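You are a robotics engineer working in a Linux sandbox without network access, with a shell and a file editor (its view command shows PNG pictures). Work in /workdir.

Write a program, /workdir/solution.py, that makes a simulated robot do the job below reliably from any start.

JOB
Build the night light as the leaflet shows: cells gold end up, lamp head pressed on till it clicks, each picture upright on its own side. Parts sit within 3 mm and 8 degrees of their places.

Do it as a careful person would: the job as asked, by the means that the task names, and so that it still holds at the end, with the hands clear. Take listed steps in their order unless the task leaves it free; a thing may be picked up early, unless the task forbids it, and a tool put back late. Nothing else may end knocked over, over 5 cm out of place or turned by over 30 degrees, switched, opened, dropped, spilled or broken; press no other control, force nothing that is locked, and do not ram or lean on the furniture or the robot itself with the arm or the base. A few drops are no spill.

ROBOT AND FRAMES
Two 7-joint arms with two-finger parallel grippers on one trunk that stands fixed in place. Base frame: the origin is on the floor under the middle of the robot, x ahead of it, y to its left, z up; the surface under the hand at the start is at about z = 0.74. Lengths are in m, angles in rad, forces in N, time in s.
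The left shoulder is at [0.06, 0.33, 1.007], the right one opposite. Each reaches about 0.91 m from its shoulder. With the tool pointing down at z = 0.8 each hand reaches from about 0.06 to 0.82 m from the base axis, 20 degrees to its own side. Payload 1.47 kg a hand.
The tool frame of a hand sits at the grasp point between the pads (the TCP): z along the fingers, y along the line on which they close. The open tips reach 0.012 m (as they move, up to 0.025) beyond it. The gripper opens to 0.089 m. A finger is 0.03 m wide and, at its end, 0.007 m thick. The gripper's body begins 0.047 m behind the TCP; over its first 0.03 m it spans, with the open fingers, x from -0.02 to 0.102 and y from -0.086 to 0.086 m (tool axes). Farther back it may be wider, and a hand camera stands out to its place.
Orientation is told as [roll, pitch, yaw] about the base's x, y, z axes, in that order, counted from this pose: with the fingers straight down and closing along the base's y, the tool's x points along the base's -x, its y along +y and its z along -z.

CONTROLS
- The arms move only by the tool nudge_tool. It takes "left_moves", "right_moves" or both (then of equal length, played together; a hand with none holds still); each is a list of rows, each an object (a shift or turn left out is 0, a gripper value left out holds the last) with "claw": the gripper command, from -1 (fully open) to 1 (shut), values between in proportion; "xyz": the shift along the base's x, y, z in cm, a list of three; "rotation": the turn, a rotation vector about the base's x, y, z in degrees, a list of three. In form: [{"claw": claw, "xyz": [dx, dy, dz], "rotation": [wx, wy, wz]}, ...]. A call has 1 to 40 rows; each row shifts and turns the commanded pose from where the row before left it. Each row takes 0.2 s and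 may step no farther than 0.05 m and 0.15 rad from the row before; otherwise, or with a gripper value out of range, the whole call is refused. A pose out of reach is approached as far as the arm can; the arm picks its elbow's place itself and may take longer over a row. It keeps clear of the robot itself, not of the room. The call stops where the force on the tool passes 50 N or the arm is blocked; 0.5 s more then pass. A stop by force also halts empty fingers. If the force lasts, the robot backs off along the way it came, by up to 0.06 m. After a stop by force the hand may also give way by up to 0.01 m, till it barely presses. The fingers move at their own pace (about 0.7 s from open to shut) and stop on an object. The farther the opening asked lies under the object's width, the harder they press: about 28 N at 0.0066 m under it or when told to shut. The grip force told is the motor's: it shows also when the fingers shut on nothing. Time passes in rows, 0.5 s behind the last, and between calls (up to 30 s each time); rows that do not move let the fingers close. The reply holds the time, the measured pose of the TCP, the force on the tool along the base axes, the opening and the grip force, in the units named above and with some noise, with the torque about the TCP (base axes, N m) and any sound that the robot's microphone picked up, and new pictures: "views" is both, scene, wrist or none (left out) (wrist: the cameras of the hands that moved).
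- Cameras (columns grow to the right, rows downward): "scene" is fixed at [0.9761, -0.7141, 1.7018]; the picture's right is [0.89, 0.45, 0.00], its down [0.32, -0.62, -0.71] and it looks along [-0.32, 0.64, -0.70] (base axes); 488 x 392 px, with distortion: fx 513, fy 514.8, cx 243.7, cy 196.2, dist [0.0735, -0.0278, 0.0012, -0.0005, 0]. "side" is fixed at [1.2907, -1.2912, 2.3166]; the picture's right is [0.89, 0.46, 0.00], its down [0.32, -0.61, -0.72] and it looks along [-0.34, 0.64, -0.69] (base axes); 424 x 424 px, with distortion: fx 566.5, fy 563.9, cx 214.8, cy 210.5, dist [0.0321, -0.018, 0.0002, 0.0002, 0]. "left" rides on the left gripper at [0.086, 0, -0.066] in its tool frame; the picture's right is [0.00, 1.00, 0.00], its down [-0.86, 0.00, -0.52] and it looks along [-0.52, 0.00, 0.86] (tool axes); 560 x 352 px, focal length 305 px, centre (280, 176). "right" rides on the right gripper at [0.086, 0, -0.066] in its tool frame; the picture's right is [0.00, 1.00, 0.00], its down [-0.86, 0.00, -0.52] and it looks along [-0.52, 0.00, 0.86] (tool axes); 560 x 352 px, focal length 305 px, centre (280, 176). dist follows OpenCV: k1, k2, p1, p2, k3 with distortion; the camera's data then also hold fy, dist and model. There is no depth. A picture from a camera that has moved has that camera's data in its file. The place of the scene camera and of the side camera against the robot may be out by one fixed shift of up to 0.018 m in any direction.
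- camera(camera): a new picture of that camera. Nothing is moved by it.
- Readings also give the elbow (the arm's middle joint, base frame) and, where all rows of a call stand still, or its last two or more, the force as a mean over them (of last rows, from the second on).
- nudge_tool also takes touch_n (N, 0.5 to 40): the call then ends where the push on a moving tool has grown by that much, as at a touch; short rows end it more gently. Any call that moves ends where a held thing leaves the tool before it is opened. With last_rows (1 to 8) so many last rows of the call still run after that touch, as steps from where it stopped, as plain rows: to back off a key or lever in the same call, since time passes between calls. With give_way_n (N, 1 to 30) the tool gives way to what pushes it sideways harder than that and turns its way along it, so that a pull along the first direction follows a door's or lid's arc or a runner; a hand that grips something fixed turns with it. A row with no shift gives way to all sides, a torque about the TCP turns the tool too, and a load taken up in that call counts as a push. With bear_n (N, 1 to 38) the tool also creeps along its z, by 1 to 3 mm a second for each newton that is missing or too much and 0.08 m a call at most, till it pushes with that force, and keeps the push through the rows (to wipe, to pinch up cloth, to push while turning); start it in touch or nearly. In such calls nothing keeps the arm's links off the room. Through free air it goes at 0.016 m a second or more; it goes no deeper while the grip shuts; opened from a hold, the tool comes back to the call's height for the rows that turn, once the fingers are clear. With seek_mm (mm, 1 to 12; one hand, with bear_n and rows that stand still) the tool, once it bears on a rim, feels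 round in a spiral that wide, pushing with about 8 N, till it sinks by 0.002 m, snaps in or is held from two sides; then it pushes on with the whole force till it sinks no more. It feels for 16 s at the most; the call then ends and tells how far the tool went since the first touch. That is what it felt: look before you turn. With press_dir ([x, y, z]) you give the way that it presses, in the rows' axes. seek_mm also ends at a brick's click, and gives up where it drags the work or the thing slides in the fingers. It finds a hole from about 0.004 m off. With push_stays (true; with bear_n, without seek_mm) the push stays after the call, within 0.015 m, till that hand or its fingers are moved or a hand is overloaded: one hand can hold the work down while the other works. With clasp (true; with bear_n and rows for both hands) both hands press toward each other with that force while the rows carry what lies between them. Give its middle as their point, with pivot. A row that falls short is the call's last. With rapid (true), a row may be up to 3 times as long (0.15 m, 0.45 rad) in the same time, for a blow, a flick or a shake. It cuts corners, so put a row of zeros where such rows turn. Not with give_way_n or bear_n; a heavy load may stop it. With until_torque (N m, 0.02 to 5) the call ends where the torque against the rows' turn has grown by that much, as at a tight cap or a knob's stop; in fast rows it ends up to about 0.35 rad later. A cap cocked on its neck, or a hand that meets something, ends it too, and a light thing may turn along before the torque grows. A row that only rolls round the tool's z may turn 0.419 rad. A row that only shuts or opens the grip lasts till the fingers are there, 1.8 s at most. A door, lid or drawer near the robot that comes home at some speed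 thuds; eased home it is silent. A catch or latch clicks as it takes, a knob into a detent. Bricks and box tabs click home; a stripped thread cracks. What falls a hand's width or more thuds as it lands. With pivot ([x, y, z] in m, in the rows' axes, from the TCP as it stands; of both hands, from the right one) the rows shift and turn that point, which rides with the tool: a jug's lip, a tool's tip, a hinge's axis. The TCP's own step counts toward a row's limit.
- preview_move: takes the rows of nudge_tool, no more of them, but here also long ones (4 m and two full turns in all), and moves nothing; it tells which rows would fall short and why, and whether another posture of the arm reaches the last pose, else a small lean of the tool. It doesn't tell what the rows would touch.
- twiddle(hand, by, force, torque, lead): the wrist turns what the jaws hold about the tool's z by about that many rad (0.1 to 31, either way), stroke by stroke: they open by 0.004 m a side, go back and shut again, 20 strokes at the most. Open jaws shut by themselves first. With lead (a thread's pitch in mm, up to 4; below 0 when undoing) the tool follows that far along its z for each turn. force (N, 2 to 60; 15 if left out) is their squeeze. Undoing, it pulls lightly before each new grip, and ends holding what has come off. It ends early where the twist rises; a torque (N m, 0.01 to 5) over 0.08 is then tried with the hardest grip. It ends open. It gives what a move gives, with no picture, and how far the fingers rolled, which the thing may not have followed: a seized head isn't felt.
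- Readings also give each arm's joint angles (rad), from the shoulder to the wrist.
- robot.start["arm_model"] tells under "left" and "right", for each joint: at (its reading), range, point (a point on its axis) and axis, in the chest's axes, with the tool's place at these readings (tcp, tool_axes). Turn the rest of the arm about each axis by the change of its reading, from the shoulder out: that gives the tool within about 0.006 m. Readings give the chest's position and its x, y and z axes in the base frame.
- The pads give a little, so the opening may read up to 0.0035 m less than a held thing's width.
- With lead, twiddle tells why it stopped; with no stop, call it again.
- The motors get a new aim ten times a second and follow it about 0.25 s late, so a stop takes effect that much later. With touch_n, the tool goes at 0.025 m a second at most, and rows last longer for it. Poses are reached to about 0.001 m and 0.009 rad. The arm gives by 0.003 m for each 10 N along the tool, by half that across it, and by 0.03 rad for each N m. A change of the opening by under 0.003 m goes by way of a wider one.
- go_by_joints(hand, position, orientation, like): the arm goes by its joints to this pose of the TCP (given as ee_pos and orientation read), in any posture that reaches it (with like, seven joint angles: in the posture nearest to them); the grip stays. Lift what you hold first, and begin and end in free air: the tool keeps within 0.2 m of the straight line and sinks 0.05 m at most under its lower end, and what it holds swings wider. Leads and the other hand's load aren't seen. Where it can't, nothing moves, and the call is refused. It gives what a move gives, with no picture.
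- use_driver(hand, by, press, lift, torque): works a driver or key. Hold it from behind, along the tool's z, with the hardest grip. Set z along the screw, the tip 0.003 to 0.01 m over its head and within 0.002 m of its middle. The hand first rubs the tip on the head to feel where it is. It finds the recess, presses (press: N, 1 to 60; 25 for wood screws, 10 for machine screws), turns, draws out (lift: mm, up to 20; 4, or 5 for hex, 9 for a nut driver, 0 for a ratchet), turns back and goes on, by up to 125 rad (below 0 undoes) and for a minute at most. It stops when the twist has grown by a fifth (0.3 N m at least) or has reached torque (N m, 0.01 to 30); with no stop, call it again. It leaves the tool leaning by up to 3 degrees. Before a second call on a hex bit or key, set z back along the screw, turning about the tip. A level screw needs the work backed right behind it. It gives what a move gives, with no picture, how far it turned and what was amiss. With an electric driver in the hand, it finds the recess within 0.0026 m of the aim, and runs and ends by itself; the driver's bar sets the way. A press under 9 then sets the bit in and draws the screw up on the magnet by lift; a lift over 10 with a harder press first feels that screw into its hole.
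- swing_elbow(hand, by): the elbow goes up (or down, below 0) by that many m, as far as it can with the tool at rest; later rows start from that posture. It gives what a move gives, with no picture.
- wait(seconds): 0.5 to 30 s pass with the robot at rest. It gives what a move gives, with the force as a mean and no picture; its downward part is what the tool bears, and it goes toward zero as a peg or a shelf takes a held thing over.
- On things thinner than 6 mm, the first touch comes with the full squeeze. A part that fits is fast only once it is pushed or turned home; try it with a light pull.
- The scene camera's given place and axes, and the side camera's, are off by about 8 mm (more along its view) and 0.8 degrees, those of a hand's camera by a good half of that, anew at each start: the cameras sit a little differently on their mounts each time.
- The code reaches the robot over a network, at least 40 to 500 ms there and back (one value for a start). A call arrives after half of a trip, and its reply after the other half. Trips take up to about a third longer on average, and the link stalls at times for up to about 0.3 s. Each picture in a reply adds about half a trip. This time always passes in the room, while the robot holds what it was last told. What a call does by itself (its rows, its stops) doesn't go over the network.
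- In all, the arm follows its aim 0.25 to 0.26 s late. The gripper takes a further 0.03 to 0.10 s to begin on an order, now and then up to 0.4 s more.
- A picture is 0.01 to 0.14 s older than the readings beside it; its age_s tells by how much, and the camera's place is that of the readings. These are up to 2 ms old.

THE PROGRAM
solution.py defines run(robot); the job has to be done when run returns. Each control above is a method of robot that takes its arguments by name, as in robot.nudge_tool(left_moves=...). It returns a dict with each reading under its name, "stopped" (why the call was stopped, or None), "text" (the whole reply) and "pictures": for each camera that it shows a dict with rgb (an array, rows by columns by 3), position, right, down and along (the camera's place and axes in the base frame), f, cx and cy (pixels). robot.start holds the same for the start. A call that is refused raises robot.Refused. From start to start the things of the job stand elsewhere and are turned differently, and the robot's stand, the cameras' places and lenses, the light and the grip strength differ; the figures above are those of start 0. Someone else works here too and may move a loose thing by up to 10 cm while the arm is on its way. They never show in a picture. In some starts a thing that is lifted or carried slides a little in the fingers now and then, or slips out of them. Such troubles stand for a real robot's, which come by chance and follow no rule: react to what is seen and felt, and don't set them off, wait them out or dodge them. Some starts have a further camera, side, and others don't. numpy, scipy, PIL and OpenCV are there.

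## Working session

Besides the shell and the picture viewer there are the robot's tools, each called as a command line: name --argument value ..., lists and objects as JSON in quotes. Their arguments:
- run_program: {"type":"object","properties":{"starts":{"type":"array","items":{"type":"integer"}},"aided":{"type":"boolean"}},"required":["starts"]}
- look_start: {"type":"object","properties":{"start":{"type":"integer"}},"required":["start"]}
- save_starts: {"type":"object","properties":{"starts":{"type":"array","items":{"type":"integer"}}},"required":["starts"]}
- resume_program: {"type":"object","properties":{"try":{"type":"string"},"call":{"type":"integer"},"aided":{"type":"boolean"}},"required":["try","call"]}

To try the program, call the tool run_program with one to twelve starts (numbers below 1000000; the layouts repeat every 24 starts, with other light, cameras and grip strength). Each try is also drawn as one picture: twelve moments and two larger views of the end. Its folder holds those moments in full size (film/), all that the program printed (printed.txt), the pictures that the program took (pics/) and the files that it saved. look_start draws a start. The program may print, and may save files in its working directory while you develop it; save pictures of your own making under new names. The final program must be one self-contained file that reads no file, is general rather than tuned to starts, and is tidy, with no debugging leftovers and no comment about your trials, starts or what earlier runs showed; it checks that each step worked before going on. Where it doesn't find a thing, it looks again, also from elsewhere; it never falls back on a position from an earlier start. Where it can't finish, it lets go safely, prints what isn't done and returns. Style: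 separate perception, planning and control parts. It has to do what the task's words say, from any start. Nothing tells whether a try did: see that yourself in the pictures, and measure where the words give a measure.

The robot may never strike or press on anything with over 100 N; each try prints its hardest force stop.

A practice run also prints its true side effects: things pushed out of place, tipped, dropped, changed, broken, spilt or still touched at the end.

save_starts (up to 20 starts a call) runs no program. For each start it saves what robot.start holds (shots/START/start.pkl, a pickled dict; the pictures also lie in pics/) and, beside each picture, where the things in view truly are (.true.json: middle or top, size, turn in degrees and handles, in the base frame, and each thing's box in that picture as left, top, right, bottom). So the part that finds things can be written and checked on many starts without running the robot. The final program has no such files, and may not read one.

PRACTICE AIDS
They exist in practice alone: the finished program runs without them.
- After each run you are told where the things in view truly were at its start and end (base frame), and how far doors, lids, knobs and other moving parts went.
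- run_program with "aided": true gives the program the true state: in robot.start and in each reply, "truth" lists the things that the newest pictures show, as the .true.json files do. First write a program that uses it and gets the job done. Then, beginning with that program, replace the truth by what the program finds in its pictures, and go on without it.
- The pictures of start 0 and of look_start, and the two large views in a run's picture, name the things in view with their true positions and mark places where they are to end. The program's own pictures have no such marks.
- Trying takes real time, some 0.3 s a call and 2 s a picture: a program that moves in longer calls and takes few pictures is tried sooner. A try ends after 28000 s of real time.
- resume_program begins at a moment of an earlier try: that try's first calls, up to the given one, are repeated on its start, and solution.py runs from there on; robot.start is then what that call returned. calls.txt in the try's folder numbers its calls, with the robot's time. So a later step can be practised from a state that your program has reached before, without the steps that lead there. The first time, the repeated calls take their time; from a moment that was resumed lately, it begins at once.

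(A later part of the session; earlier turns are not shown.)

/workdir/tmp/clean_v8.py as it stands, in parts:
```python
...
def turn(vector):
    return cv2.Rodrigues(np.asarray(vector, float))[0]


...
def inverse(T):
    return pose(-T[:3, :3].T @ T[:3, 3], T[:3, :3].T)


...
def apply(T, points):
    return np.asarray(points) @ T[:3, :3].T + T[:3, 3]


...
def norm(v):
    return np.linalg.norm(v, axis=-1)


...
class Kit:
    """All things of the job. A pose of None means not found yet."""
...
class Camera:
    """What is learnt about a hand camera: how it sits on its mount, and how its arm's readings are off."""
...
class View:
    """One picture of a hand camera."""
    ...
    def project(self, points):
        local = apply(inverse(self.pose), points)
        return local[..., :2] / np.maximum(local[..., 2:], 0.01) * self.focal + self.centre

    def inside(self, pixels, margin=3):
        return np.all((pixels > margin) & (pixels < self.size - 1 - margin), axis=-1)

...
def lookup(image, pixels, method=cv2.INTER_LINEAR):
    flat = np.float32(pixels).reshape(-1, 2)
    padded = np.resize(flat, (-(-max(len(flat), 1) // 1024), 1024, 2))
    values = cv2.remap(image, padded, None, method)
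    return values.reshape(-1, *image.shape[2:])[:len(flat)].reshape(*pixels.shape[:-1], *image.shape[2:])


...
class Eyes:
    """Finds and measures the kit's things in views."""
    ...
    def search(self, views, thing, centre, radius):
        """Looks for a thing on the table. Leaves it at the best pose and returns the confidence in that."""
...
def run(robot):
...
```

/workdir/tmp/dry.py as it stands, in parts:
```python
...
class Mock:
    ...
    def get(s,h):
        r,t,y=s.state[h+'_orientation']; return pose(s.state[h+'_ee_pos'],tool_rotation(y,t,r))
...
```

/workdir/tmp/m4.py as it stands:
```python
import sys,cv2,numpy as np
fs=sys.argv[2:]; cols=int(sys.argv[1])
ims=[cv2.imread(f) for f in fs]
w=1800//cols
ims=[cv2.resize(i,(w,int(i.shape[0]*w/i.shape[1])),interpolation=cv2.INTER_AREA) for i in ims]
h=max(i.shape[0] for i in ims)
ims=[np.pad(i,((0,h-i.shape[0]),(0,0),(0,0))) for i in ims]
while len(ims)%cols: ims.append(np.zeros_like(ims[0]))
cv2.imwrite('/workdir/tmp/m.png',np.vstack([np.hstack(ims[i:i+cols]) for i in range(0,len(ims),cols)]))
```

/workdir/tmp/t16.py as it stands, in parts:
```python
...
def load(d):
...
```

```bash
cd /workdir && sed -n 421,700p src/c_see.py
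```

```text
        counts only if it explains the picture clearly better.
        """
        before, across = part.pose, pads[:3, 1]
        along = before[:3, 2] if abs(across @ before[:3, 2]) < 0.7 else pads[:3, 2]
        along = unit(along - across * (across @ along))
        frame = pose(pads[:3, 3], np.c_[np.cross(across, along), across, along])
        slides, stay, best = np.arange(-18, 12, 0.5) * MM, [0], (-1, before)
        sliding = [stay, stay, slides, stay, stay, stay], (0.0004, 0.0003, 0.001, 0.003, 0.002, 0.005), 0
        rolling = ([stay, stay, slides[::2], stay, stay, np.arange(-0.5, 0.51, 0.02)],
                   (0.0006, 0.0004, 0.001, 0.005, 0.005, 0.02), 0.05)
        swinging = ([np.arange(-6, 6.1) * MM, stay, slides[::2], stay, np.arange(-0.2, 0.21, 0.0125), stay],
                    (0.001, 0.0005, 0.001, 0.02, 0.02, 0.01), 0.12)
        for spans, spread, handicap in (sliding, rolling, swinging) if part.kind == "roof" else (sliding, swinging):
            part.pose = before
            self.scan([view], part, frame, spans, 0.8, 0.35)
            self.fit([view], {part: (part.pose, frame, np.array(spread))}, reaches=(3, 2, 1.5))
            support = self.support([view], part)[0]
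            if support - handicap > best[0]:
                best = support, part.pose
            if support > 0.8:
                break
        support, part.pose = best
        return support

    def height_in_place(self, views, part):
        """How far a part stands above its place, and the support for that."""
        seated = part.pose
        self.scan(views, part, seated, [[0], [0], np.arange(0, 36) * MM, [0], [0], [0]], 0.8, 0.35)
        spread = np.array([0.0005, 0.0005, 0.0005, 0.01, 0.01, 0.01 if part.shape.period else 0])
        self.fit(views, {part: (part.pose, part.pose, spread)})
        return (part.pose - seated)[2, 3], self.support(views, part)[0]

    def confidence(self, views, thing):
        """From 0 to 1, how surely the views show the thing where it is thought to be; None if they can't tell."""
        edge, count = self.support(views, thing)
        own, *riders = [self.colour_match(views, member) for member, _ in thing.family()]
        groups = own, sum(riders, [])
        if count < 20 or max(map(len, groups)) < 3:
            return None
        colour = np.average([np.mean(group or 0) for group in groups], weights=[len(group) ** 0.5 for group in groups])
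        return float(np.sqrt(edge * colour))

    # Searching

    def candidates(self, views, thing, centre, radius, count=4):
        """Upright poses near centre at which the colours suit the thing, best first."""
        cell, pad = 4 * MM, 66 if thing is self.kit.leaflet else 34
        size = 2 * int(radius / cell) + 1
        steps = (np.arange(size + 2 * pad) - pad - size // 2) * cell
        ground = grid(centre[0] + steps, centre[1] + steps, [0]).reshape(len(steps), len(steps), 3)
        spots, layers = open_spots(thing), {}

        def layer(colour, height):
            if (colour, height) not in layers:
                total, weight = 0.15, 0.5
                for view in views:
                    pixels = view.project(ground + Z * (TABLE + height * 2 * cell))
                    clear = lookup(view.clear, pixels)
                    total, weight = total + clear * lookup(view.likeness(colour), pixels), weight + clear
                layers[colour, height] = total / weight
            return layers[colour, height]

        period = max(thing.shape.period, 0.01)
        heading, span = (0, period) if thing.pose is None else (yaw_of(thing.pose), min(period, np.pi))
        if thing is self.kit.leaflet:   # it faces its reader
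            heading, span = np.arctan2(-centre[0], centre[1]), np.pi
        yaws = heading + np.arange(-span / 2, span / 2, np.radians(7.5))
        scores = np.ones((len(yaws), size, size), np.float32)
        shares = {colour: np.sqrt(len(points)) for colour, points in spots.items()}
        for k, yaw in enumerate(yaws):
            for colour, points in spots.items():
                cells = np.round(apply(upright(0, 0, 0, yaw), points) / (cell, cell, 2 * cell)).astype(int)
                total = sum(layer(colour, h)[i:i + size, j:j + size] for i, j, h in cells + (pad, pad, 0))
                scores[k] *= (total / len(cells)) ** (shares[colour] / sum(shares.values()))
        found = []
        for _ in range(count):
            k, i, j = np.unravel_index(np.argmax(scores), scores.shape)
            found.append(upright(*ground[pad + i, pad + j, :2], TABLE, yaws[k]))
            alike = np.abs(wrap(yaws - yaws[k], period)) < 0.3
            scores[alike, max(i - 3, 0):i + 4, max(j - 3, 0):j + 4] = 0
        return found

    def search(self, views, thing, centre, radius):
        """Looks for a thing on the table. Leaves it at the best pose and returns the confidence in that."""
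        results = []
        believed = [] if thing.pose is None else [thing.pose]
        for candidate in believed + self.candidates(views, thing, centre, radius):
            thing.pose = candidate
            self.locate(views, thing, reach=9 * MM, turned=0.12)
            mistaken = thing is self.kit.base and self.openness(views, thing) > 0.3
            results.append((0.0 if mistaken else self.confidence(views, thing) or 0.0, thing.pose))
            if results[-1][0] > 0.8:
                break
        confidence, thing.pose = max(results, key=lambda result: result[0])
        return confidence

    # Searching for a part that has fallen

    def evidence(self, views, colour, cover, voxels):
        """For each voxel, from 0 to 1, how well the views agree that something unknown of that colour is there.

        cover: the colour of what may hide it.
        """
        known = self.kit.known()
        alike = [thing for thing in known if thing is self.kit.leaflet or colour in dict(thing.shape.spots)]
        total, weight = 0.3 * np.log(0.1), 0.3
        for view in views:
            likeness = np.maximum(0.75 * view.chances[colour] + 0.25 * view.likeness(colour), 0.5 * view.chances[cover])
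            likeness *= 1 - 0.55 * view.covered(solids_of(alike))
            telling = view.clear * np.maximum(1 - 0.7 * view.covered(solids_of(known)), likeness)
            pixels = view.project(voxels)
            total, weight = total + lookup(telling * np.log(likeness + 0.04), pixels), weight + lookup(telling, pixels)
        return np.exp(total / weight)

    def guesses(self, views, part, centre, radius, count=8):
        """Poses of any kind at which the colours suit the part, best first."""
        cell, random = 4 * MM, np.random.default_rng(0)
        corner = np.r_[centre[:2] - radius, TABLE - 2 * MM]
        size = np.array([2 * radius / cell, 2 * radius / cell, 48], int)
        voxels = np.float32(corner + cell * np.moveaxis(np.indices(size), 0, -1))
        vacant = ~within(voxels, solids_of(self.kit.known())) & (voxels[..., 2] > TABLE)
        spots = [(self.evidence(views, colour, part.shape.spots[0][0], voxels) * vacant, points - part.shape.middle)
                 for colour, points in part.shape.spots if colour != "table"]
        rests = np.float32(0.6 + 0.4 * np.exp(-(distance_transform_edt(vacant) / 5) ** 2))
        feet = (part.shape.surface - part.shape.middle)[np.argmax(grid(*[(-1, 1)] * 3) @ part.shape.surface.T, axis=1)]

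        def score(positions, turns):
            matrices = np.float32(turns.as_matrix().transpose(0, 2, 1))
            origins = np.float32((positions - corner) / cell + 0.5)

            def at(field, points):
                cells = np.int16(np.float32(points / cell) @ matrices + origins[:, None])
                return field[tuple(np.moveaxis(np.clip(cells, 0, size - 1), -1, 0))]

            total = at(rests, feet).max(1)
            for evidence, points in spots:
                total *= (at(evidence, points).mean(1) + 0.02) ** (len(points) / sum(len(other) for _, other in spots))
            return total

        evidence, points = spots[0]
        chance = np.float64(evidence.ravel()) ** 4
        turns = Rotation.from_quat(random.normal(size=(150000, 4)))
        positions = random.choice(voxels.reshape(-1, 3), len(turns), p=chance / chance.sum())
        positions = positions - turns.apply(random.choice(points, len(turns)))
        best = np.argsort(-score(positions, turns))[:400]
        positions, turns = positions[best], turns[best]
        for scale in np.geomspace(1, 0.15, 12):
            jitter = random.normal(size=(len(best), 40, 6)) * scale * (np.arange(40) > 0)[:, None]
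            positions = (positions[:, None] + 6 * MM * jitter[..., :3]).reshape(-1, 3)
            turns = turns[np.repeat(np.arange(len(best)), 40)]
            turns = Rotation.from_rotvec(0.15 * jitter[..., 3:].reshape(-1, 3)) * turns
            scores = score(positions, turns).reshape(-1, 40)
            keep = scores.argmax(1) + 40 * np.arange(len(best))
            positions, turns = positions[keep], turns[keep]
        found = []
        for k in np.argsort(-scores.max(1)):
            T = pose(positions[k], turns[k].as_matrix())
            if all(norm((T - other)[:3, 3]) > 20 * MM or abs(T[:3, 2] @ other[:3, 2]) < 0.9 for other in found):
                found.append(T)
                log("guess", T[:3, 3], T[:3, 2], scores[k].max())
                if len(found) == count:
                    break
        return [T @ pose(-part.shape.middle) for T in found]

    def snug(self, views, part, rough=False):
        """Fits a part that may lie in any way. Returns the confidence in the result."""
        spin = float(part.shape.period > 0)
        coarse, fine = (6 * MM, 0.1, 1.6), (2 * MM, 0.03, 0.8)
        for shift, angle, blur in [coarse, fine] if rough else [fine]:
            shifts, angles = np.linspace(-shift, shift, 7), np.linspace(-angle, angle, 5)
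            spins = np.unique(angles[::2] * spin)
            for spans in ([shifts] * 3 + [[0]] * 3, [shifts[1::2]] * 3 + [angles, angles, spins]):
                self.scan(views, part, pose(part.middle, part.pose[:3, :3]), spans, blur)
        spread = np.array([0.003, 0.003, 0.003, 0.05, 0.05, 0.2 * spin])
        self.fit(views, {part: (part.pose, pose(part.middle, part.pose[:3, :3]), spread)})
        surface = apply(part.pose, part.shape.surface)
        buried = within(surface, solids_of(self.kit.known(but=part)), 1.2 * MM).mean() > 0.35
        return 0.0 if buried or surface[:, 2].min() < TABLE - 4 * MM else self.confidence(views, part) or 0.0

    def make_out(self, views, part):
        """Fits a part from a near pose, trying it either way round. Returns the confidence in the result."""
        start, results = part.pose, []
        for flip, roll in itertools.product((0, np.pi), (0, 0.52, 1.05) if part.kind == "post" else [0]):
            part.pose = start @ about(part.shape.middle, Y * flip) @ upright(0, 0, 0, roll)
            confidence = self.snug(views, part, rough=True)
            if part.kind == "post":
                self.find_grooves(views, part)
                confidence = self.snug(views, part)
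            merit = confidence - 0.3 * self.plainness(views, part) + 0.3 * part.pose[2, 2] * (part.kind == "frame")
            results.append((merit, confidence, part.pose))
        log("made out", [round(r[0], 2) for r in results])
        _, confidence, part.pose = max(results, key=lambda result: result[0])
        return confidence

    def search_fallen(self, views, part, centre, radius):
        """Poses at which a part that may lie in any way seems to be, best first."""
        results, likely = [], []
        for guess in [part.last_seen] + [holder.pose @ T for holder, T in self.kit.places_of(part)]:
            part.pose = guess
            if (self.confidence(views, part) or 0) > FOUND:
                likely.append(guess)
        part.attach(None, None)
        for guess in likely[:2] + self.guesses(views, part, centre, radius):
            part.pose = x_upwards(guess) if part.kind == "post" else guess
            confidence = self.snug(views, part, rough=True)
            results.append((self.make_out(views, part) if confidence > 0.42 else confidence, part.pose))
            log("fallen", part.middle, part.pose[:3, 2], confidence, results[-1][0])
            if results[-1][0] > 0.76:
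                break
        part.attach(None, None)
        return [T for confidence, T in sorted(results, key=lambda result: -result[0]) if confidence > 0.5]

    def settle(self, part, tolerance=3 * MM):
        """Puts a part's model exactly into the place, or flat on the table, where it nearly is."""
        if not part.shape.period:
            part.pose = x_upwards(part.pose)
        options = [(holder, T) for holder, place in self.kit.places_of(part) for T in place @ symmetries(part.shape)]
        options.append((None, on_table(part.shape, levelled(part.pose, part.shape.middle))))
        points = part.shape.surface * ((1, 1, 1) if part.shape.period else (0, 0, 1))
        for holder, local in options:
            apart = apply(holder.pose @ local if holder else local, points) - apply(part.pose, points)
            if norm(apart).max() < tolerance:
                part.attach(holder, local)
                return

    # Telling like things apart

    def find_tab(self, views):
        """Turns the base's model so that its red tab is where the pictures show it."""
        base, scores = self.kit.base, []
        poses = base.pose @ symmetries(base.shape)
        for T in poses:
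            base.pose = T
            points = apply(base.pose, BASE_TAB)
            red = np.concatenate([lookup(view.likeness("red"), view.project(points[self.in_sight(view, base, points)]))
                                  for view in views])
            scores.append(red.sum() / (len(red) + 1) + self.support(views, base)[0])
        log("tab", scores)
        base.pose = poses[np.argmax(scores)]

    def sort_panels(self, views):
        """Names the panels by their colours."""
        panels = list(self.kit.panels.values())
        match = np.array([[np.mean(self.colour_match(views, panel, colour) or 0) for panel in panels]
                          for colour in PANEL_COLOURS.values()])
        order = max(itertools.permutations(range(4)), key=lambda order: match[range(4), order].sum())
        log("colours", match[range(4), order])
        for (name, colour), k in zip(PANEL_COLOURS.items(), order):
            self.kit.panels[name] = panels[k]
            panels[k].name, panels[k].shape = name + " panel", panel_shape(colour, PANEL_MOTIFS[name])

    def stripe(self, view, post, quarters):
        """Above 0 if the view shows a groove's dark stripe down one face of a post, below 0 if it shows none."""
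        points = apply(post.pose @ seat(0, 0, 0, quarters), grid([9], (-5.5, -1, 0, 1, 5.5), range(10, 101, 6)) * MM)
        pixels = view.project(points).reshape(5, -1, 2)
        across, along = pixels[4] - pixels[0], unit(np.gradient(pixels[2], axis=0))
        width = np.abs(across[:, 0] * along[:, 1] - across[:, 1] * along[:, 0])
        seen = self.in_sight(view, post, points).reshape(5, -1).all(0) & (width > 4)
        light = np.log(lookup(view.image, pixels).sum(-1) + 12)[:, seen]
        darkness = np.minimum(light[0], light[4]) - light[1:4].min(0)
        return np.clip(np.median(darkness) - 0.18, -0.15, 0.3) if seen.sum() > 3 else 0.0

    def find_grooves(self, views, post, presumed=0.05):
        """Turns a post's model so that its grooves are where the pictures show them. Says whether it had to."""
        faces = np.array([sum(self.stripe(view, post, quarters) for view in views) for quarters in range(4)])
        quarters = np.argmax(faces + np.roll(faces, -1) + (presumed, 0, 0, 0))
        log("grooves", faces, quarters)
        post.pose = post.pose @ seat(0, 0, 0, quarters)
        return quarters > 0
```

```bash
cd /workdir; ls shots | tr '\n' ' '; ls
```

```text
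0 1 10 11 12 13 14 15 151 16 17 18 19 2 20 21 22 23 3 4 5 6 7 8 9 NOTES.md
__pycache__
build.sh
pics
runs
shots
solution.py
src
src_v1
src_v2
src_v3
src_v4
src_v5
src_v6
src_v8
start0
tmp
```

```bash
cd /workdir && cat tmp/resurvey.py | head -60; python3 - <<'E'
import json,glob
for s in (0,5,13,21):
    f=sorted(glob.glob(f'shots/{s}/pics/*scene*.true.json'))
    print(s,f)
    d=json.load(open(f[0]))
    print(type(d), [ (t.get('name')) for t in (d if isinstance(d,list) else d.get('things',[]))])
print(json.dumps(d)[:1500])
E
```

```text
"""replays the survey of a clean run on the pictures that it saved"""
import sys,json,glob
sys.argv,ARGS=sys.argv[:1],sys.argv[1:]
exec(open('/workdir/tmp/dry.py').read().split("def dry(")[0])
def log(*a):
    if a[0] not in ('follow',): print(*a)
def pic(f):
    d=json.load(open(f[:-4]+'.json')); d={k:np.array(v) if isinstance(v,list) else v for k,v in d.items()}; d['rgb']=cv2.imread(f)[:,:,::-1].copy(); return d
def resurvey(run,n):
    rb=Mock(n); rb.start['pictures']['scene']=pic(f'/workdir/runs/{run}/pics/000_scene.png'); job=rb.job=Job(rb)
    files=[f for f in sorted(glob.glob(f'/workdir/runs/{run}/pics/*.png')) if '/000_' not in f]; views=[]
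    def look_from(hand,target):
        f=files.pop(0); assert hand.name in f,(f,hand.name)
        job.go(hand,target)
        views.append(View(pic(f),hand.camera,.0888)); return views[-1]
    job.look_from=look_from
    job.survey(); return job,views,files
if __name__=='__main__':
    job,views,files=resurvey(ARGS[0],int(ARGS[1])); print(files)
    sheet([overlay(job.eyes,v,job.kit.known(),1) for v in views],3)
0 ['shots/0/pics/000_scene.true.json']
<class 'dict'> ['night light base', 'battery cell', 'battery cell', 'grooved post', 'grooved post', 'grooved post', 'grooved post', 'cat panel', 'moon panel', 'cloud panel', 'star panel', 'top frame', 'lantern roof', 'lamp head', 'post holder', 'night light leaflet']
5 ['shots/5/pics/000_scene.true.json']
<class 'dict'> ['night light base', 'battery cell', 'battery cell', 'grooved post', 'grooved post', 'grooved post', 'grooved post', 'cat panel', 'moon panel', 'cloud panel', 'star panel', 'top frame', 'lantern roof', 'lamp head', 'post holder', 'night light leaflet']
13 ['shots/13/pics/000_scene.true.json']
<class 'dict'> ['night light base', 'battery cell', 'battery cell', 'grooved post', 'grooved post', 'grooved post', 'grooved post', 'cat panel', 'moon panel', 'cloud panel', 'star panel', 'top frame', 'lantern roof', 'lamp head', 'post holder', 'night light leaflet']
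21 ['shots/21/pics/000_scene.true.json']
<class 'dict'> ['night light base', 'battery cell', 'battery cell', 'grooved post', 'grooved post', 'grooved post', 'grooved post', 'cat panel', 'moon panel', 'cloud panel', 'star panel', 'top frame', 'lantern roof', 'lamp head', 'post holder']
{"time_s": 0.0, "things": [{"name": "night light base", "centre": [0.599, -0.09, 0.759], "size": [0.12, 0.124, 0.038], "yaw": -50.0, "tilt": 0, "foot_top_z": [0.74, 0.778], "box": [205, 207, 282, 278]}, {"name": "battery cell", "centre": [0.488, 0.116, 0.77], "size": [0.014, 0.014, 0.049], "yaw": -47.0, "tilt": 0, "foot_top_z": [0.746, 0.795], "box": [181, 161, 190, 176]}, {"name": "battery cell", "centre": [0.529, 0.072, 0.77], "size": [0.014, 0.014, 0.049], "yaw": -47.0, "tilt": 0, "foot_top_z": [0.746, 0.795], "box": [201, 173, 208, 188]}, {"name": "grooved post", "centre": [0.529, 0.154, 0.812], "size": [0.018, 0.018, 0.132], "yaw": -47.0, "tilt": 0, "foot_top_z": [0.746, 0.878], "box": [193, 124, 207, 164]}, {"name": "grooved post", "centre": [0.569, 0.11, 0.812], "size": [0.018, 0.018, 0.132], "yaw": -47.0, "tilt": 0, "foot_top_z": [0.746, 0.878], "box": [212, 135, 225, 175]}, {"name": "grooved post", "centre": [0.569, 0.191, 0.812], "size": [0.018, 0.018, 0.132], "yaw": -137.0, "tilt": 0, "foot_top_z": [0.746, 0.878], "box": [209, 112, 221, 150]}, {"name": "grooved post", "centre": [0.61, 0.147, 0.812], "size": [0.018, 0.018, 0.132], "yaw": 43.0, "tilt": 0, "foot_top_z": [0.746, 0.878], "box": [228, 123, 239, 163]}, {"name": "cat panel", "centre": [0.79, -0.107, 0.8], "size": [0.084, 0.003, 0.109], "yaw": -51.0, "tilt": 0, "foot_top_z": [0.746, 0.855], "box": [318, 198, 357, 245]}, {"name": "moon panel", "centre": [0.728, -0.157, 0.8], "size": [0.084, 0.003, 0.109], "y
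```

```bash
cd /workdir && cat > tmp/t43.py <<'E'
"""rectified leaflets from the survey pictures of a run"""
import sys,json,glob,importlib.util,cv2,numpy as np
from multiprocessing import Pool
spec=importlib.util.spec_from_file_location('s','/workdir/tmp/clean_v8.py'); S=importlib.util.module_from_spec(spec); spec.loader.exec_module(S)
def pic(f):
    d=json.load(open(f[:-4]+'.json')); d={k:np.array(v) if isinstance(v,list) else v for k,v in d.items()}; d['rgb']=cv2.imread(f)[:,:,::-1].copy(); return d
def one(run):
    files=[f for f in sorted(glob.glob(f'{run}/pics/*.png')) if '/000_' not in f][:10]
    cam=S.Camera(); views=[S.View(pic(f),cam,.0888) for f in files]
    sc=pic(f'{run}/pics/000_scene.png'); mid=sc['position']+sc['along']*(S.TABLE+.04-sc['position'][2])/sc['along'][2]
    kit=S.Kit(); e=S.Eyes(kit); e.search(views,kit.leaflet,mid,.45)
    u,v=np.meshgrid(np.linspace(-210,210,600),np.linspace(305,0,435))
    P=S.apply(kit.leaflet.pose,(np.dstack([u,v,0*u])@S.turn(S.X*np.radians(60)).T)*1e-3)
    out=np.zeros((435,600,3),np.float32); best=np.zeros((435,600))
    for w,f in zip(views,files):
        px=w.project(P); ok=S.lookup(w.clear,px)*w.inside(px)
        g=np.gradient(px,axis=0),np.gradient(px,axis=1); a=np.minimum(S.norm(g[0]),S.norm(g[1]))*ok*(S.apply(S.inverse(w.pose),P)[...,2]>.05)
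        im=S.lookup(np.float32(cv2.imread(f)),px,cv2.INTER_CUBIC)*150/w.level
        out[a>best]=im[a>best]; best=np.maximum(a,best)
    out=np.uint8(np.clip(out,0,255)); cv2.putText(out,run[-3:],(500,25),0,.8,(0,0,255),2); return out
if __name__=='__main__':
    ims=Pool(4).map(one,sys.argv[1:])
    cv2.imwrite('tmp/m.png',np.vstack([np.hstack(ims[i:i+3]) for i in range(0,len(ims),3)]))
E
time python3 tmp/t43.py runs/026_start{191,192,195,197,199,202}
```

```text
real	0m8.298s
user	0m13.830s
sys	0m1.995s
```

View /workdir/tmp/m.png

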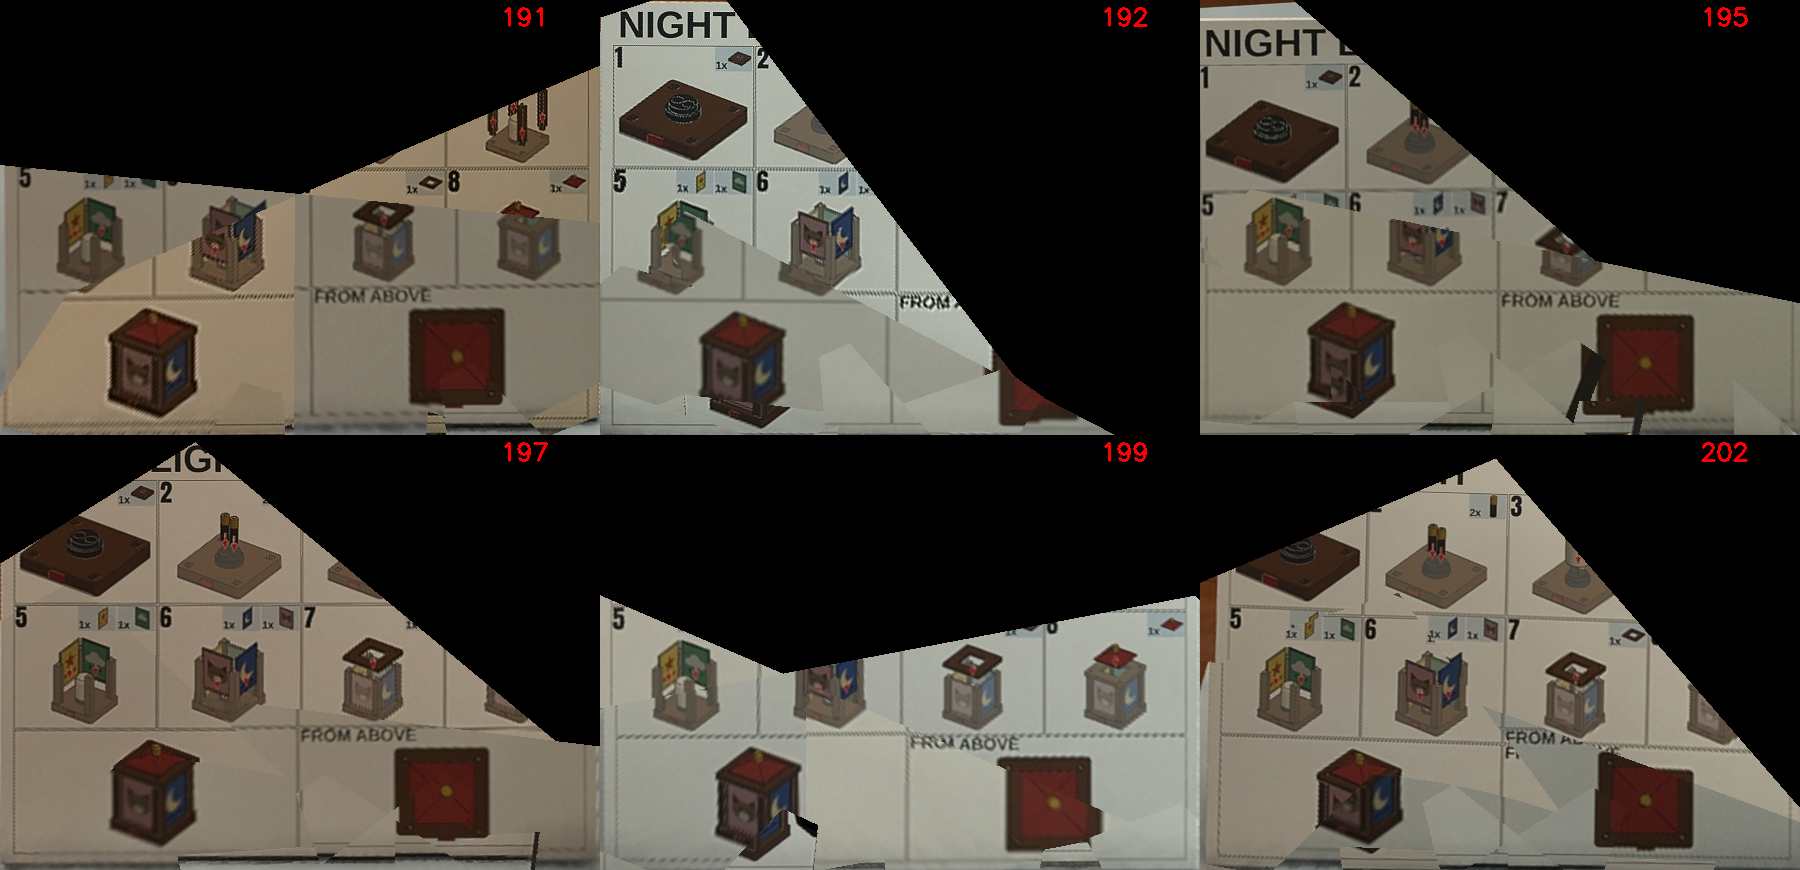

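```bash
cd /workdir && for f in runs/0{14,15,16,17,18,19,21,22,23,25}_*/log.txt; do n=$(grep -c "SETBACK.*not found" $f); [ $n -gt 0 ] && echo "$f notfound=$n last: $(cat $(dirname $f)/printed.txt | tail -2 | tr '\n' ' ' | cut -c1-150)"; done; awk '$2>1130 && $2<1290' runs/026_start197/calls.txt | awk '{print $1,$2}' | tr '\n' ';' | cut -c1-900; ls runs/026_start197/pics/*.png | sed 's/.*\///' | awk -F_ '$1>455 && $1<520' | tr '\n' ' '
```

```text
runs/014_start116/log.txt notfound=8 last: Not fitted: cell, lamp, post, post, post, post, star panel, cloud panel, moon panel, cat panel, top frame, roof DROP cell; the cell slipped out of the
runs/015_start123/log.txt notfound=6 last: Not fitted: post, star panel, cloud panel, moon panel, cat panel, top frame, roof miss; DROP panel; the cloud panel slipped out of the fingers; the po
runs/016_start127/log.txt notfound=1 last: The night light is built. miss; the post slipped out of the fingers; the left arm fell short: stopped (left hand): the held thing left the tool; the c
runs/018_start129/log.txt notfound=8 last: Not fitted: post, moon panel, cat panel, top frame, roof FAKE base; DROP panel; the cloud panel slipped out of the fingers; DROP panel; the star panel
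runs/018_start135/log.txt notfound=22 last: Not fitted: lamp, post, post, post, post, star panel, cloud panel, moon panel, cat panel, top frame, roof the cell slipped out of the fingers; FAKE ba
runs/019_start140/log.txt notfound=1 last: The night light is built. miss; the base was not found 
runs/023_start161/log.txt notfound=2 last: The night light is built. DROP lamp look; dropped; the lamp was not found; the right arm fell short: stopped (right hand): the held thing left the too
runs/025_start181/log.txt notfound=22 last: Not fitted: cell, cell, lamp, post, post, post, post, star panel, cloud panel, moon panel, cat panel, top frame, roof the top frame was not found 
runs/025_start183/log.txt notfound=6 last: Not fitted: roof miss; DROP post swing; dropped; DROP panel look; dropped; DROP roof swing; dropped; the roof was not found; no grasp reaches both the
runs/025_start184/log.txt notfound=1 last: The night light is built. DROP post rise; dropped; the post was not found; miss; miss; DROP panel rise; dropped; DROP panel look; dropped; DROP roof l
runs/025_start186/log.txt notfound=21 last: Not fitted: roof miss; miss; miss; DROP panel look; dropped; DROP panel swing; dropped; DROP frame swing; dropped; DROP roof swing; dropped; the roof 
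runs/025_start187/log.txt notfound=21 last: Not fitted: lamp, post, post, post, post, star panel, cloud panel, moon panel, cat panel, top frame, roof DROP lamp rise; dropped; the lamp was not fo
424 1130.2;425 1133.0;426 1133.9;427 1136.2;428 1137.1;429 1138.2;430 1139.8;431 1140.7;432 1142.2;433 1145.3;434 1146.2;435 1151.7;436 1152.5;437 1153.6;438 1157.8;439 1158.7;440 1159.9;441 1161.8;442 1162.6;443 1165.0;444 1166.5;445 1167.3;446 1170.4;447 1171.3;448 1174.2;449 1175.0;450 1180.3;451 1181.2;452 1182.4;453 1183.8;454 1184.7;455 1187.0;456 1188.1;457 1189.8;458 1190.6;459 1191.9;460 1194.0;461 1194.8;462 1196.7;463 1197.6;464 1202.8;465 1203.7;466 1204.8;467 1206.7;468 1209.2;469 1210.4;470 1211.3;471 1214.3;472 1215.2;473 1218.2;474 1219.1;475 1222.3;476 1223.5;477 1224.4;478 1226.9;479 1228.7;480 1230.3;481 1231.2;482 1232.7;483 1233.9;484 1235.5;485 1236.3;486 1237.3;487 1243.8;488 1244.6;489 1245.8;490 1247.6;491 1248.5;492 1250.5;493 1252.5;494 1253.4;495 1254.7;496 1255.5;497 1257.9;498 1259.0;499 1260.7;500 1261.5;501 1263.2;502 1266.0;503 1266.8;504 1273.0;505 1273.
458_left.png 462_left.png 466_left.png 472_right.png 474_right.png 476_right.png 479_left.png 485_left.png 488_left.png 490_left.png 493_left.png 499_left.png 501_left.png 503_left.png 505_left.png 508_left.png 512_left.png 515_left.png 517_left.png grep: runs/021_*/log.txt: No such file or directory
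bash: [: -gt: unary operator expected
```

```bash
cd /workdir && python3 tmp/m4.py 3 runs/026_start197/pics/{458_left,462_left,466_left,488_left,490_left,493_left}.png; grep -n -E "SETBACK|DROP" runs/023_start161/log.txt | head; grep -n -E "SETBACK|DROP" runs/025_start184/log.txt | head -5; grep -n -E "SETBACK|DROP" runs/019_start140/log.txt | head -5
```

```text
157:DROP lamp look 0 1
159:SETBACK dropped
404:SETBACK the lamp was not found
653:SETBACK the lamp was not found
794:SETBACK the right arm fell short: stopped (right hand): the held thing left the tool; the commanded pose is now the measured one
813:DROP post look 0 1
815:SETBACK dropped
1381:DROP cloud panel look 0 1
1383:SETBACK dropped
1579:DROP moon panel swing 1 6
205:DROP post rise 3 4
207:SETBACK dropped
561:SETBACK the post was not found
1047:DROP star panel rise 1 4
1049:SETBACK dropped
589:SETBACK the base was not found
```

View /workdir/tmp/m.png

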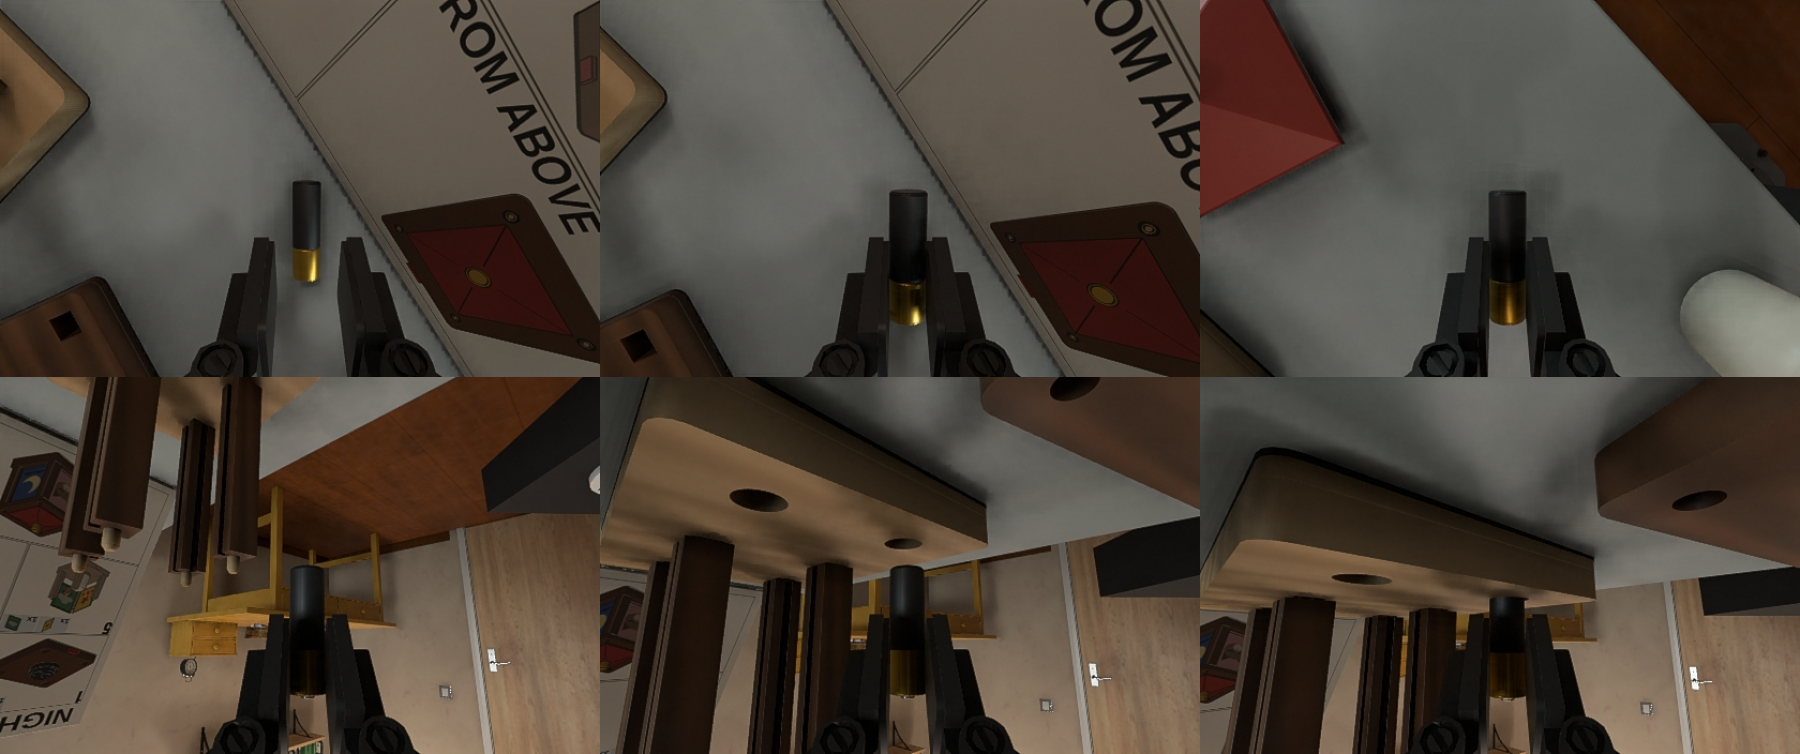

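```bash
cd /workdir && sed -n 157,800p runs/023_start161/log.txt | grep -v "^ *#" | grep -E "^(fallen|examined|settled|SETBACK|==|made)" | awk '/^fallen/{ if ($NF>0.45) print; next} {print}' | cut -c1-150 | head -50; echo; sed -n 205,640p runs/025_start184/log.txt | grep -E "^(fallen|examined|settled|SETBACK|==)" | awk '/^fallen/{ if ($NF>0.45) print; next} {print}' | cut -c1-150 | head -40
```

```text
SETBACK dropped
made out (0.43 0.37)
made out (0.5 0.39)
fallen [0.6115 0.2713 0.7978] [0.2438 0.666  0.705 ] 0.4536 0.5035
made out (0 0)
made out (0 0.02)
made out (0 0.4)
examined lamp 0.404 [0.6033 0.273  0.7912] [-0.2399 -0.5613 -0.7921]
settled None [0.6033 0.273  0.7912] [-0.2399 -0.5613 -0.7921]
SETBACK the lamp was not found
made out (0.45 0.31)
fallen [0.5142 0.1399 0.8066] [-0.5272 -0.8496  0.0172] 0.4382 0.4538
made out (0.57 0.39)
fallen [0.5065 0.1467 0.7752] [ 0.0795 -0.9742  0.2111] 0.6176 0.5743
made out (0.43 0.25)
made out (0.52 0.32)
examined lamp 0.5186 [0.5067 0.1465 0.7759] [-0.0246 -0.9899  0.1399]
settled None [0.5067 0.1465 0.7759] [-0.0246 -0.9899  0.1399]
made out (0.43 0.31)
made out (0.44 0.33)
made out (0.43 0.25)
made out (0.49 0.31)
fallen [0.5074 0.1424 0.7874] [ 0.0231 -0.9996  0.0151] 0.4487 0.4862
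made out (0.42 0.21)
SETBACK the lamp was not found
made out (0.39 0.1)
made out (0.43 0.39)
made out (0.7 0.41)
fallen [0.5063 0.1357 0.7896] [ 0.0032  0.0049 -1.    ] 0.5227 0.6988
made out (0.55 0.57)
fallen [0.5065 0.1303 0.7989] [-0.0243 -0.235   0.9717] 0.4909 0.5692
made out (0.66 0.37)
examined lamp 0.6608 [0.5062 0.1352 0.79  ] [ 0.0043 -0.0074 -1.    ]
settled None [0.5062 0.1352 0.79  ] [ 0.0043 -0.0074 -1.    ]
== lamp left [-180.  -65.  180.] 0.046 None [ 0.5495 -0.1184  0.763 ] [-0. -1.  0.]
examined lamp 0.8659 [ 0.5531 -0.1496  0.763 ] [-0.0004 -1.      0.0003]
settled None [ 0.5531 -0.1496  0.763 ] [-0.0004 -1.     -0.    ]
== lamp right [ 0. 55.  0.] 0.046 base [0.   0.   0.03] [0. 0. 1.]
SETBACK the right arm fell short: stopped (right hand): the held thing left the tool; the commanded pose is now the measured one
== post left [ 0. 12.  0.] 0.018 base [-0.047  0.047  0.02 ] [0. 0. 1.]

SETBACK dropped
examined post 0.6687 [0.5457 0.1464 0.8118] [ 0.0965 -0.1232  0.9877]
settled None [0.5457 0.1464 0.8118] [ 0.0965 -0.1232  0.9877]
fallen [0.5184 0.1734 0.8116] [ 0.2603 -0.4296  0.8647] 0.4211 0.539
examined post 0.5589 [0.5184 0.1734 0.8115] [ 0.2604 -0.4304  0.8643]
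settled None [0.5184 0.1734 0.8115] [ 0.2604 -0.4304  0.8643]
fallen [0.5184 0.1734 0.8115] [ 0.2609 -0.4299  0.8644] 0.5067 0.5737
fallen [0.5184 0.1734 0.8115] [ 0.2608 -0.4299  0.8644] 0.4394 0.5742
examined post 0.6039 [0.5184 0.1734 0.8115] [ 0.2618 -0.4298  0.8642]
settled None [0.5184 0.1734 0.8115] [ 0.2618 -0.4298  0.8642]
examined post 0.6019 [0.5183 0.1734 0.8114] [ 0.2618 -0.4304  0.8638]
settled None [0.5183 0.1734 0.8114] [ 0.2618 -0.4304  0.8638]
fallen [0.5183 0.1734 0.8115] [ 0.2609 -0.4299  0.8644] 0.4937 0.5582
examined post 0.4877 [0.5184 0.1733 0.8114] [ 0.2614 -0.4291  0.8646]
settled None [0.5184 0.1733 0.8114] [ 0.2614 -0.4291  0.8646]
SETBACK the post was not found
```

```bash
cd /workdir && python3 - <<'E'
import glob,json,re,numpy as np
T={int(l.split()[0]):float(l.split()[1]) for l in open('runs/026_start197/calls.txt')}
for f in sorted(glob.glob('runs/026_start197/pics/*.json')):
    n=int(f.split('/')[-1][:3])
    if 40<n<462:
        d=json.load(open(f)); p=np.array(d['position']); a=np.array(d['along'])
        q=p+a*(0.75-p[2])/a[2]
        print(n,f.split('_')[-1][0],int(T[min(n,max(T))]),'z%.2f'%p[2],'(%.2f %.2f)'%tuple(q[:2]),end=' | ')
E
```

```text
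42 l 95 z1.00 (0.50 0.19) | 45 l 102 z0.95 (0.48 0.26) | 48 l 107 z0.88 (0.44 0.22) | 53 l 115 z0.87 (0.43 0.21) | 61 l 137 z1.03 (0.47 0.14) | 63 l 141 z1.03 (0.48 0.14) | 66 l 150 z1.03 (0.47 0.15) | 69 l 155 z1.13 (0.47 0.15) | 72 l 161 z0.95 (0.71 0.16) | 74 l 169 z0.95 (0.69 0.15) | 77 l 173 z0.95 (0.71 0.13) | 79 l 177 z0.98 (0.72 0.15) | 82 l 189 z0.96 (0.71 0.15) | 84 l 193 z0.94 (0.71 0.14) | 87 l 197 z1.03 (0.37 0.24) | 90 l 210 z1.03 (0.38 0.24) | 92 l 213 z1.03 (0.37 0.25) | 94 l 215 z1.13 (0.46 0.22) | 97 l 220 z1.03 (0.37 0.04) | 99 l 240 z1.03 (0.38 0.04) | 101 l 242 z1.03 (0.37 0.05) | 104 l 247 z1.13 (0.37 0.05) | 106 l 249 z1.03 (0.57 0.04) | 109 l 254 z1.03 (0.58 0.04) | 111 l 261 z1.03 (0.57 0.05) | 114 l 264 z1.13 (0.57 0.05) | 116 l 282 z0.96 (0.73 0.13) | 119 l 290 z0.99 (0.73 0.13) | 123 l 306 z0.96 (0.73 0.13) | 126 l 314 z0.95 (0.52 0.22) | 129 l 321 z0.88 (0.48 0.18) | 133 l 330 z0.87 (0.47 0.16) | 137 l 338 z0.89 (0.53 0.07) | 140 l 345 z0.86 (0.55 0.07) | 143 l 350 z0.90 (0.52 0.07) | 156 l 402 z0.96 (0.61 0.20) | 159 l 407 z0.92 (0.61 0.20) | 161 l 411 z1.00 (0.61 0.20) | 163 l 413 z1.03 (0.60 0.19) | 165 l 419 z1.03 (0.61 0.19) | 168 l 424 z1.03 (0.60 0.20) | 170 l 428 z1.13 (0.60 0.19) | 172 l 431 z0.96 (0.73 0.13) | 174 l 438 z0.99 (0.74 0.13) | 179 l 447 z0.96 (0.73 0.13) | 192 l 498 z0.96 (0.63 0.19) | 194 l 502 z0.92 (0.63 0.19) | 198 l 512 z0.92 (0.63 0.19) | 202 l 520 z1.03 (0.62 0.19) | 204 l 526 z1.03 (0.63 0.19) | 206 l 530 z1.03 (0.62 0.20) | 208 l 532 z1.13 (0.62 0.19) | 210 l 536 z0.96 (0.72 0.14) | 212 l 555 z0.94 (0.73 0.14) | 217 l 574 z0.96 (0.73 0.14) | 230 l 600 z0.96 (0.62 0.20) | 232 l 604 z0.92 (0.62 0.20) | 234 l 607 z1.00 (0.62 0.20) | 236 l 614 z1.03 (0.61 0.19) | 238 l 618 z1.03 (0.62 0.19) | 240 l 622 z1.03 (0.61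 0.20) | 243 l 646 z1.13 (0.61 0.20) | 245 l 652 z0.92 (0.72 0.14) | 247 l 663 z0.94 (0.73 0.14) | 251 l 673 z0.96 (0.72 0.14) | 263 l 698 z0.96 (0.62 0.20) | 266 l 705 z0.92 (0.62 0.20) | 268 l 709 z1.00 (0.62 0.20) | 270 l 713 z1.03 (0.62 0.19) | 272 l 715 z1.03 (0.63 0.19) | 274 l 733 z1.03 (0.62 0.20) | 276 l 740 z1.13 (0.62 0.19) | 278 l 752 z0.92 (0.72 0.14) | 281 l 757 z0.94 (0.72 0.15) | 285 l 763 z0.96 (0.72 0.15) | 296 l 790 z0.96 (0.62 0.20) | 298 l 794 z0.92 (0.62 0.21) | 300 l 796 z1.00 (0.62 0.21) | 303 l 801 z1.03 (0.62 0.19) | 305 l 819 z1.03 (0.63 0.20) | 307 l 826 z1.03 (0.62 0.21) | 309 l 839 z1.13 (0.62 0.20) | 311 l 842 z0.92 (0.72 0.15) | 313 l 845 z0.94 (0.72 0.15) | 317 l 853 z0.96 (0.72 0.15) | 329 l 880 z0.96 (0.63 0.20) | 331 l 882 z0.92 (0.64 0.20) | 333 l 886 z0.96 (0.63 0.20) | 336 l 904 z1.03 (0.63 0.19) | 338 l 911 z1.03 (0.64 0.19) | 340 l 923 z1.03 (0.64 0.20) | 342 l 926 z1.13 (0.64 0.19) | 344 l 929 z0.92 (0.71 0.16) | 346 l 933 z0.94 (0.71 0.16) | 350 l 938 z0.96 (0.71 0.16) | 362 l 967 z0.96 (0.63 0.21) | 364 l 969 z0.92 (0.63 0.21) | 366 l 972 z0.96 (0.63 0.21) | 368 l 990 z1.03 (0.62 0.19) | 371 l 998 z1.03 (0.63 0.20) | 373 l 1010 z1.03 (0.62 0.21) | 375 l 1014 z1.13 (0.62 0.20) | 377 l 1016 z0.92 (0.71 0.16) | 379 l 1020 z0.94 (0.71 0.16) | 383 l 1026 z0.96 (0.71 0.17) | 395 l 1052 z0.96 (0.62 0.21) | 397 l 1056 z0.92 (0.63 0.21) | 400 l 1062 z0.96 (0.62 0.22) | 403 l 1082 z1.03 (0.62 0.20) | 405 l 1084 z1.03 (0.62 0.21) | 407 l 1088 z1.03 (0.62 0.21) | 409 l 1091 z1.13 (0.62 0.21) | 412 l 1104 z0.92 (0.71 0.17) | 414 l 1109 z0.94 (0.71 0.17) | 418 l 1117 z0.96 (0.71 0.17) | 429 l 1138 z0.96 (0.63 0.18) | 431 l 1140 z0.92 (0.63 0.19) | 435 l 1151 z0.92 (0.63 0.19) | 438 l 1157 z1.03 (0.62 0.18) | 440 l 1159 z1.03 (0.63 0.19) | 442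 l 1162 z1.03 (0.62 0.20) | 444 l 1166 z1.13 (0.62 0.19) | 446 l 1170 z0.92 (0.69 0.18) | 449 l 1175 z0.96 (0.69 0.18) | 453 l 1183 z0.96 (0.69 0.18) | 458 l 1190 z0.91 (0.69 0.20) | 
```

```bash
cd /workdir && python3 tmp/m4.py 3 runs/026_start197/pics/{116,172,210,245,344,446}_left.png; sed -n 144,157p runs/026_start197/calls.txt | tr '\n' ';'
```

```text
144 353.3 s go_by_joints;145 354.9 s nudge_tool;146 356.6 s nudge_tool;147 374.4 s nudge_tool;148 375.4 s nudge_tool;149 380.9 s go_by_joints;150 382.3 s nudge_tool;151 386.6 s nudge_tool;152 395.3 s nudge_tool;153 397.7 s nudge_tool;154 399.9 s nudge_tool;155 401.3 s go_by_joints;156 402.8 s nudge_tool;157 403.7 s nudge_tool;
```

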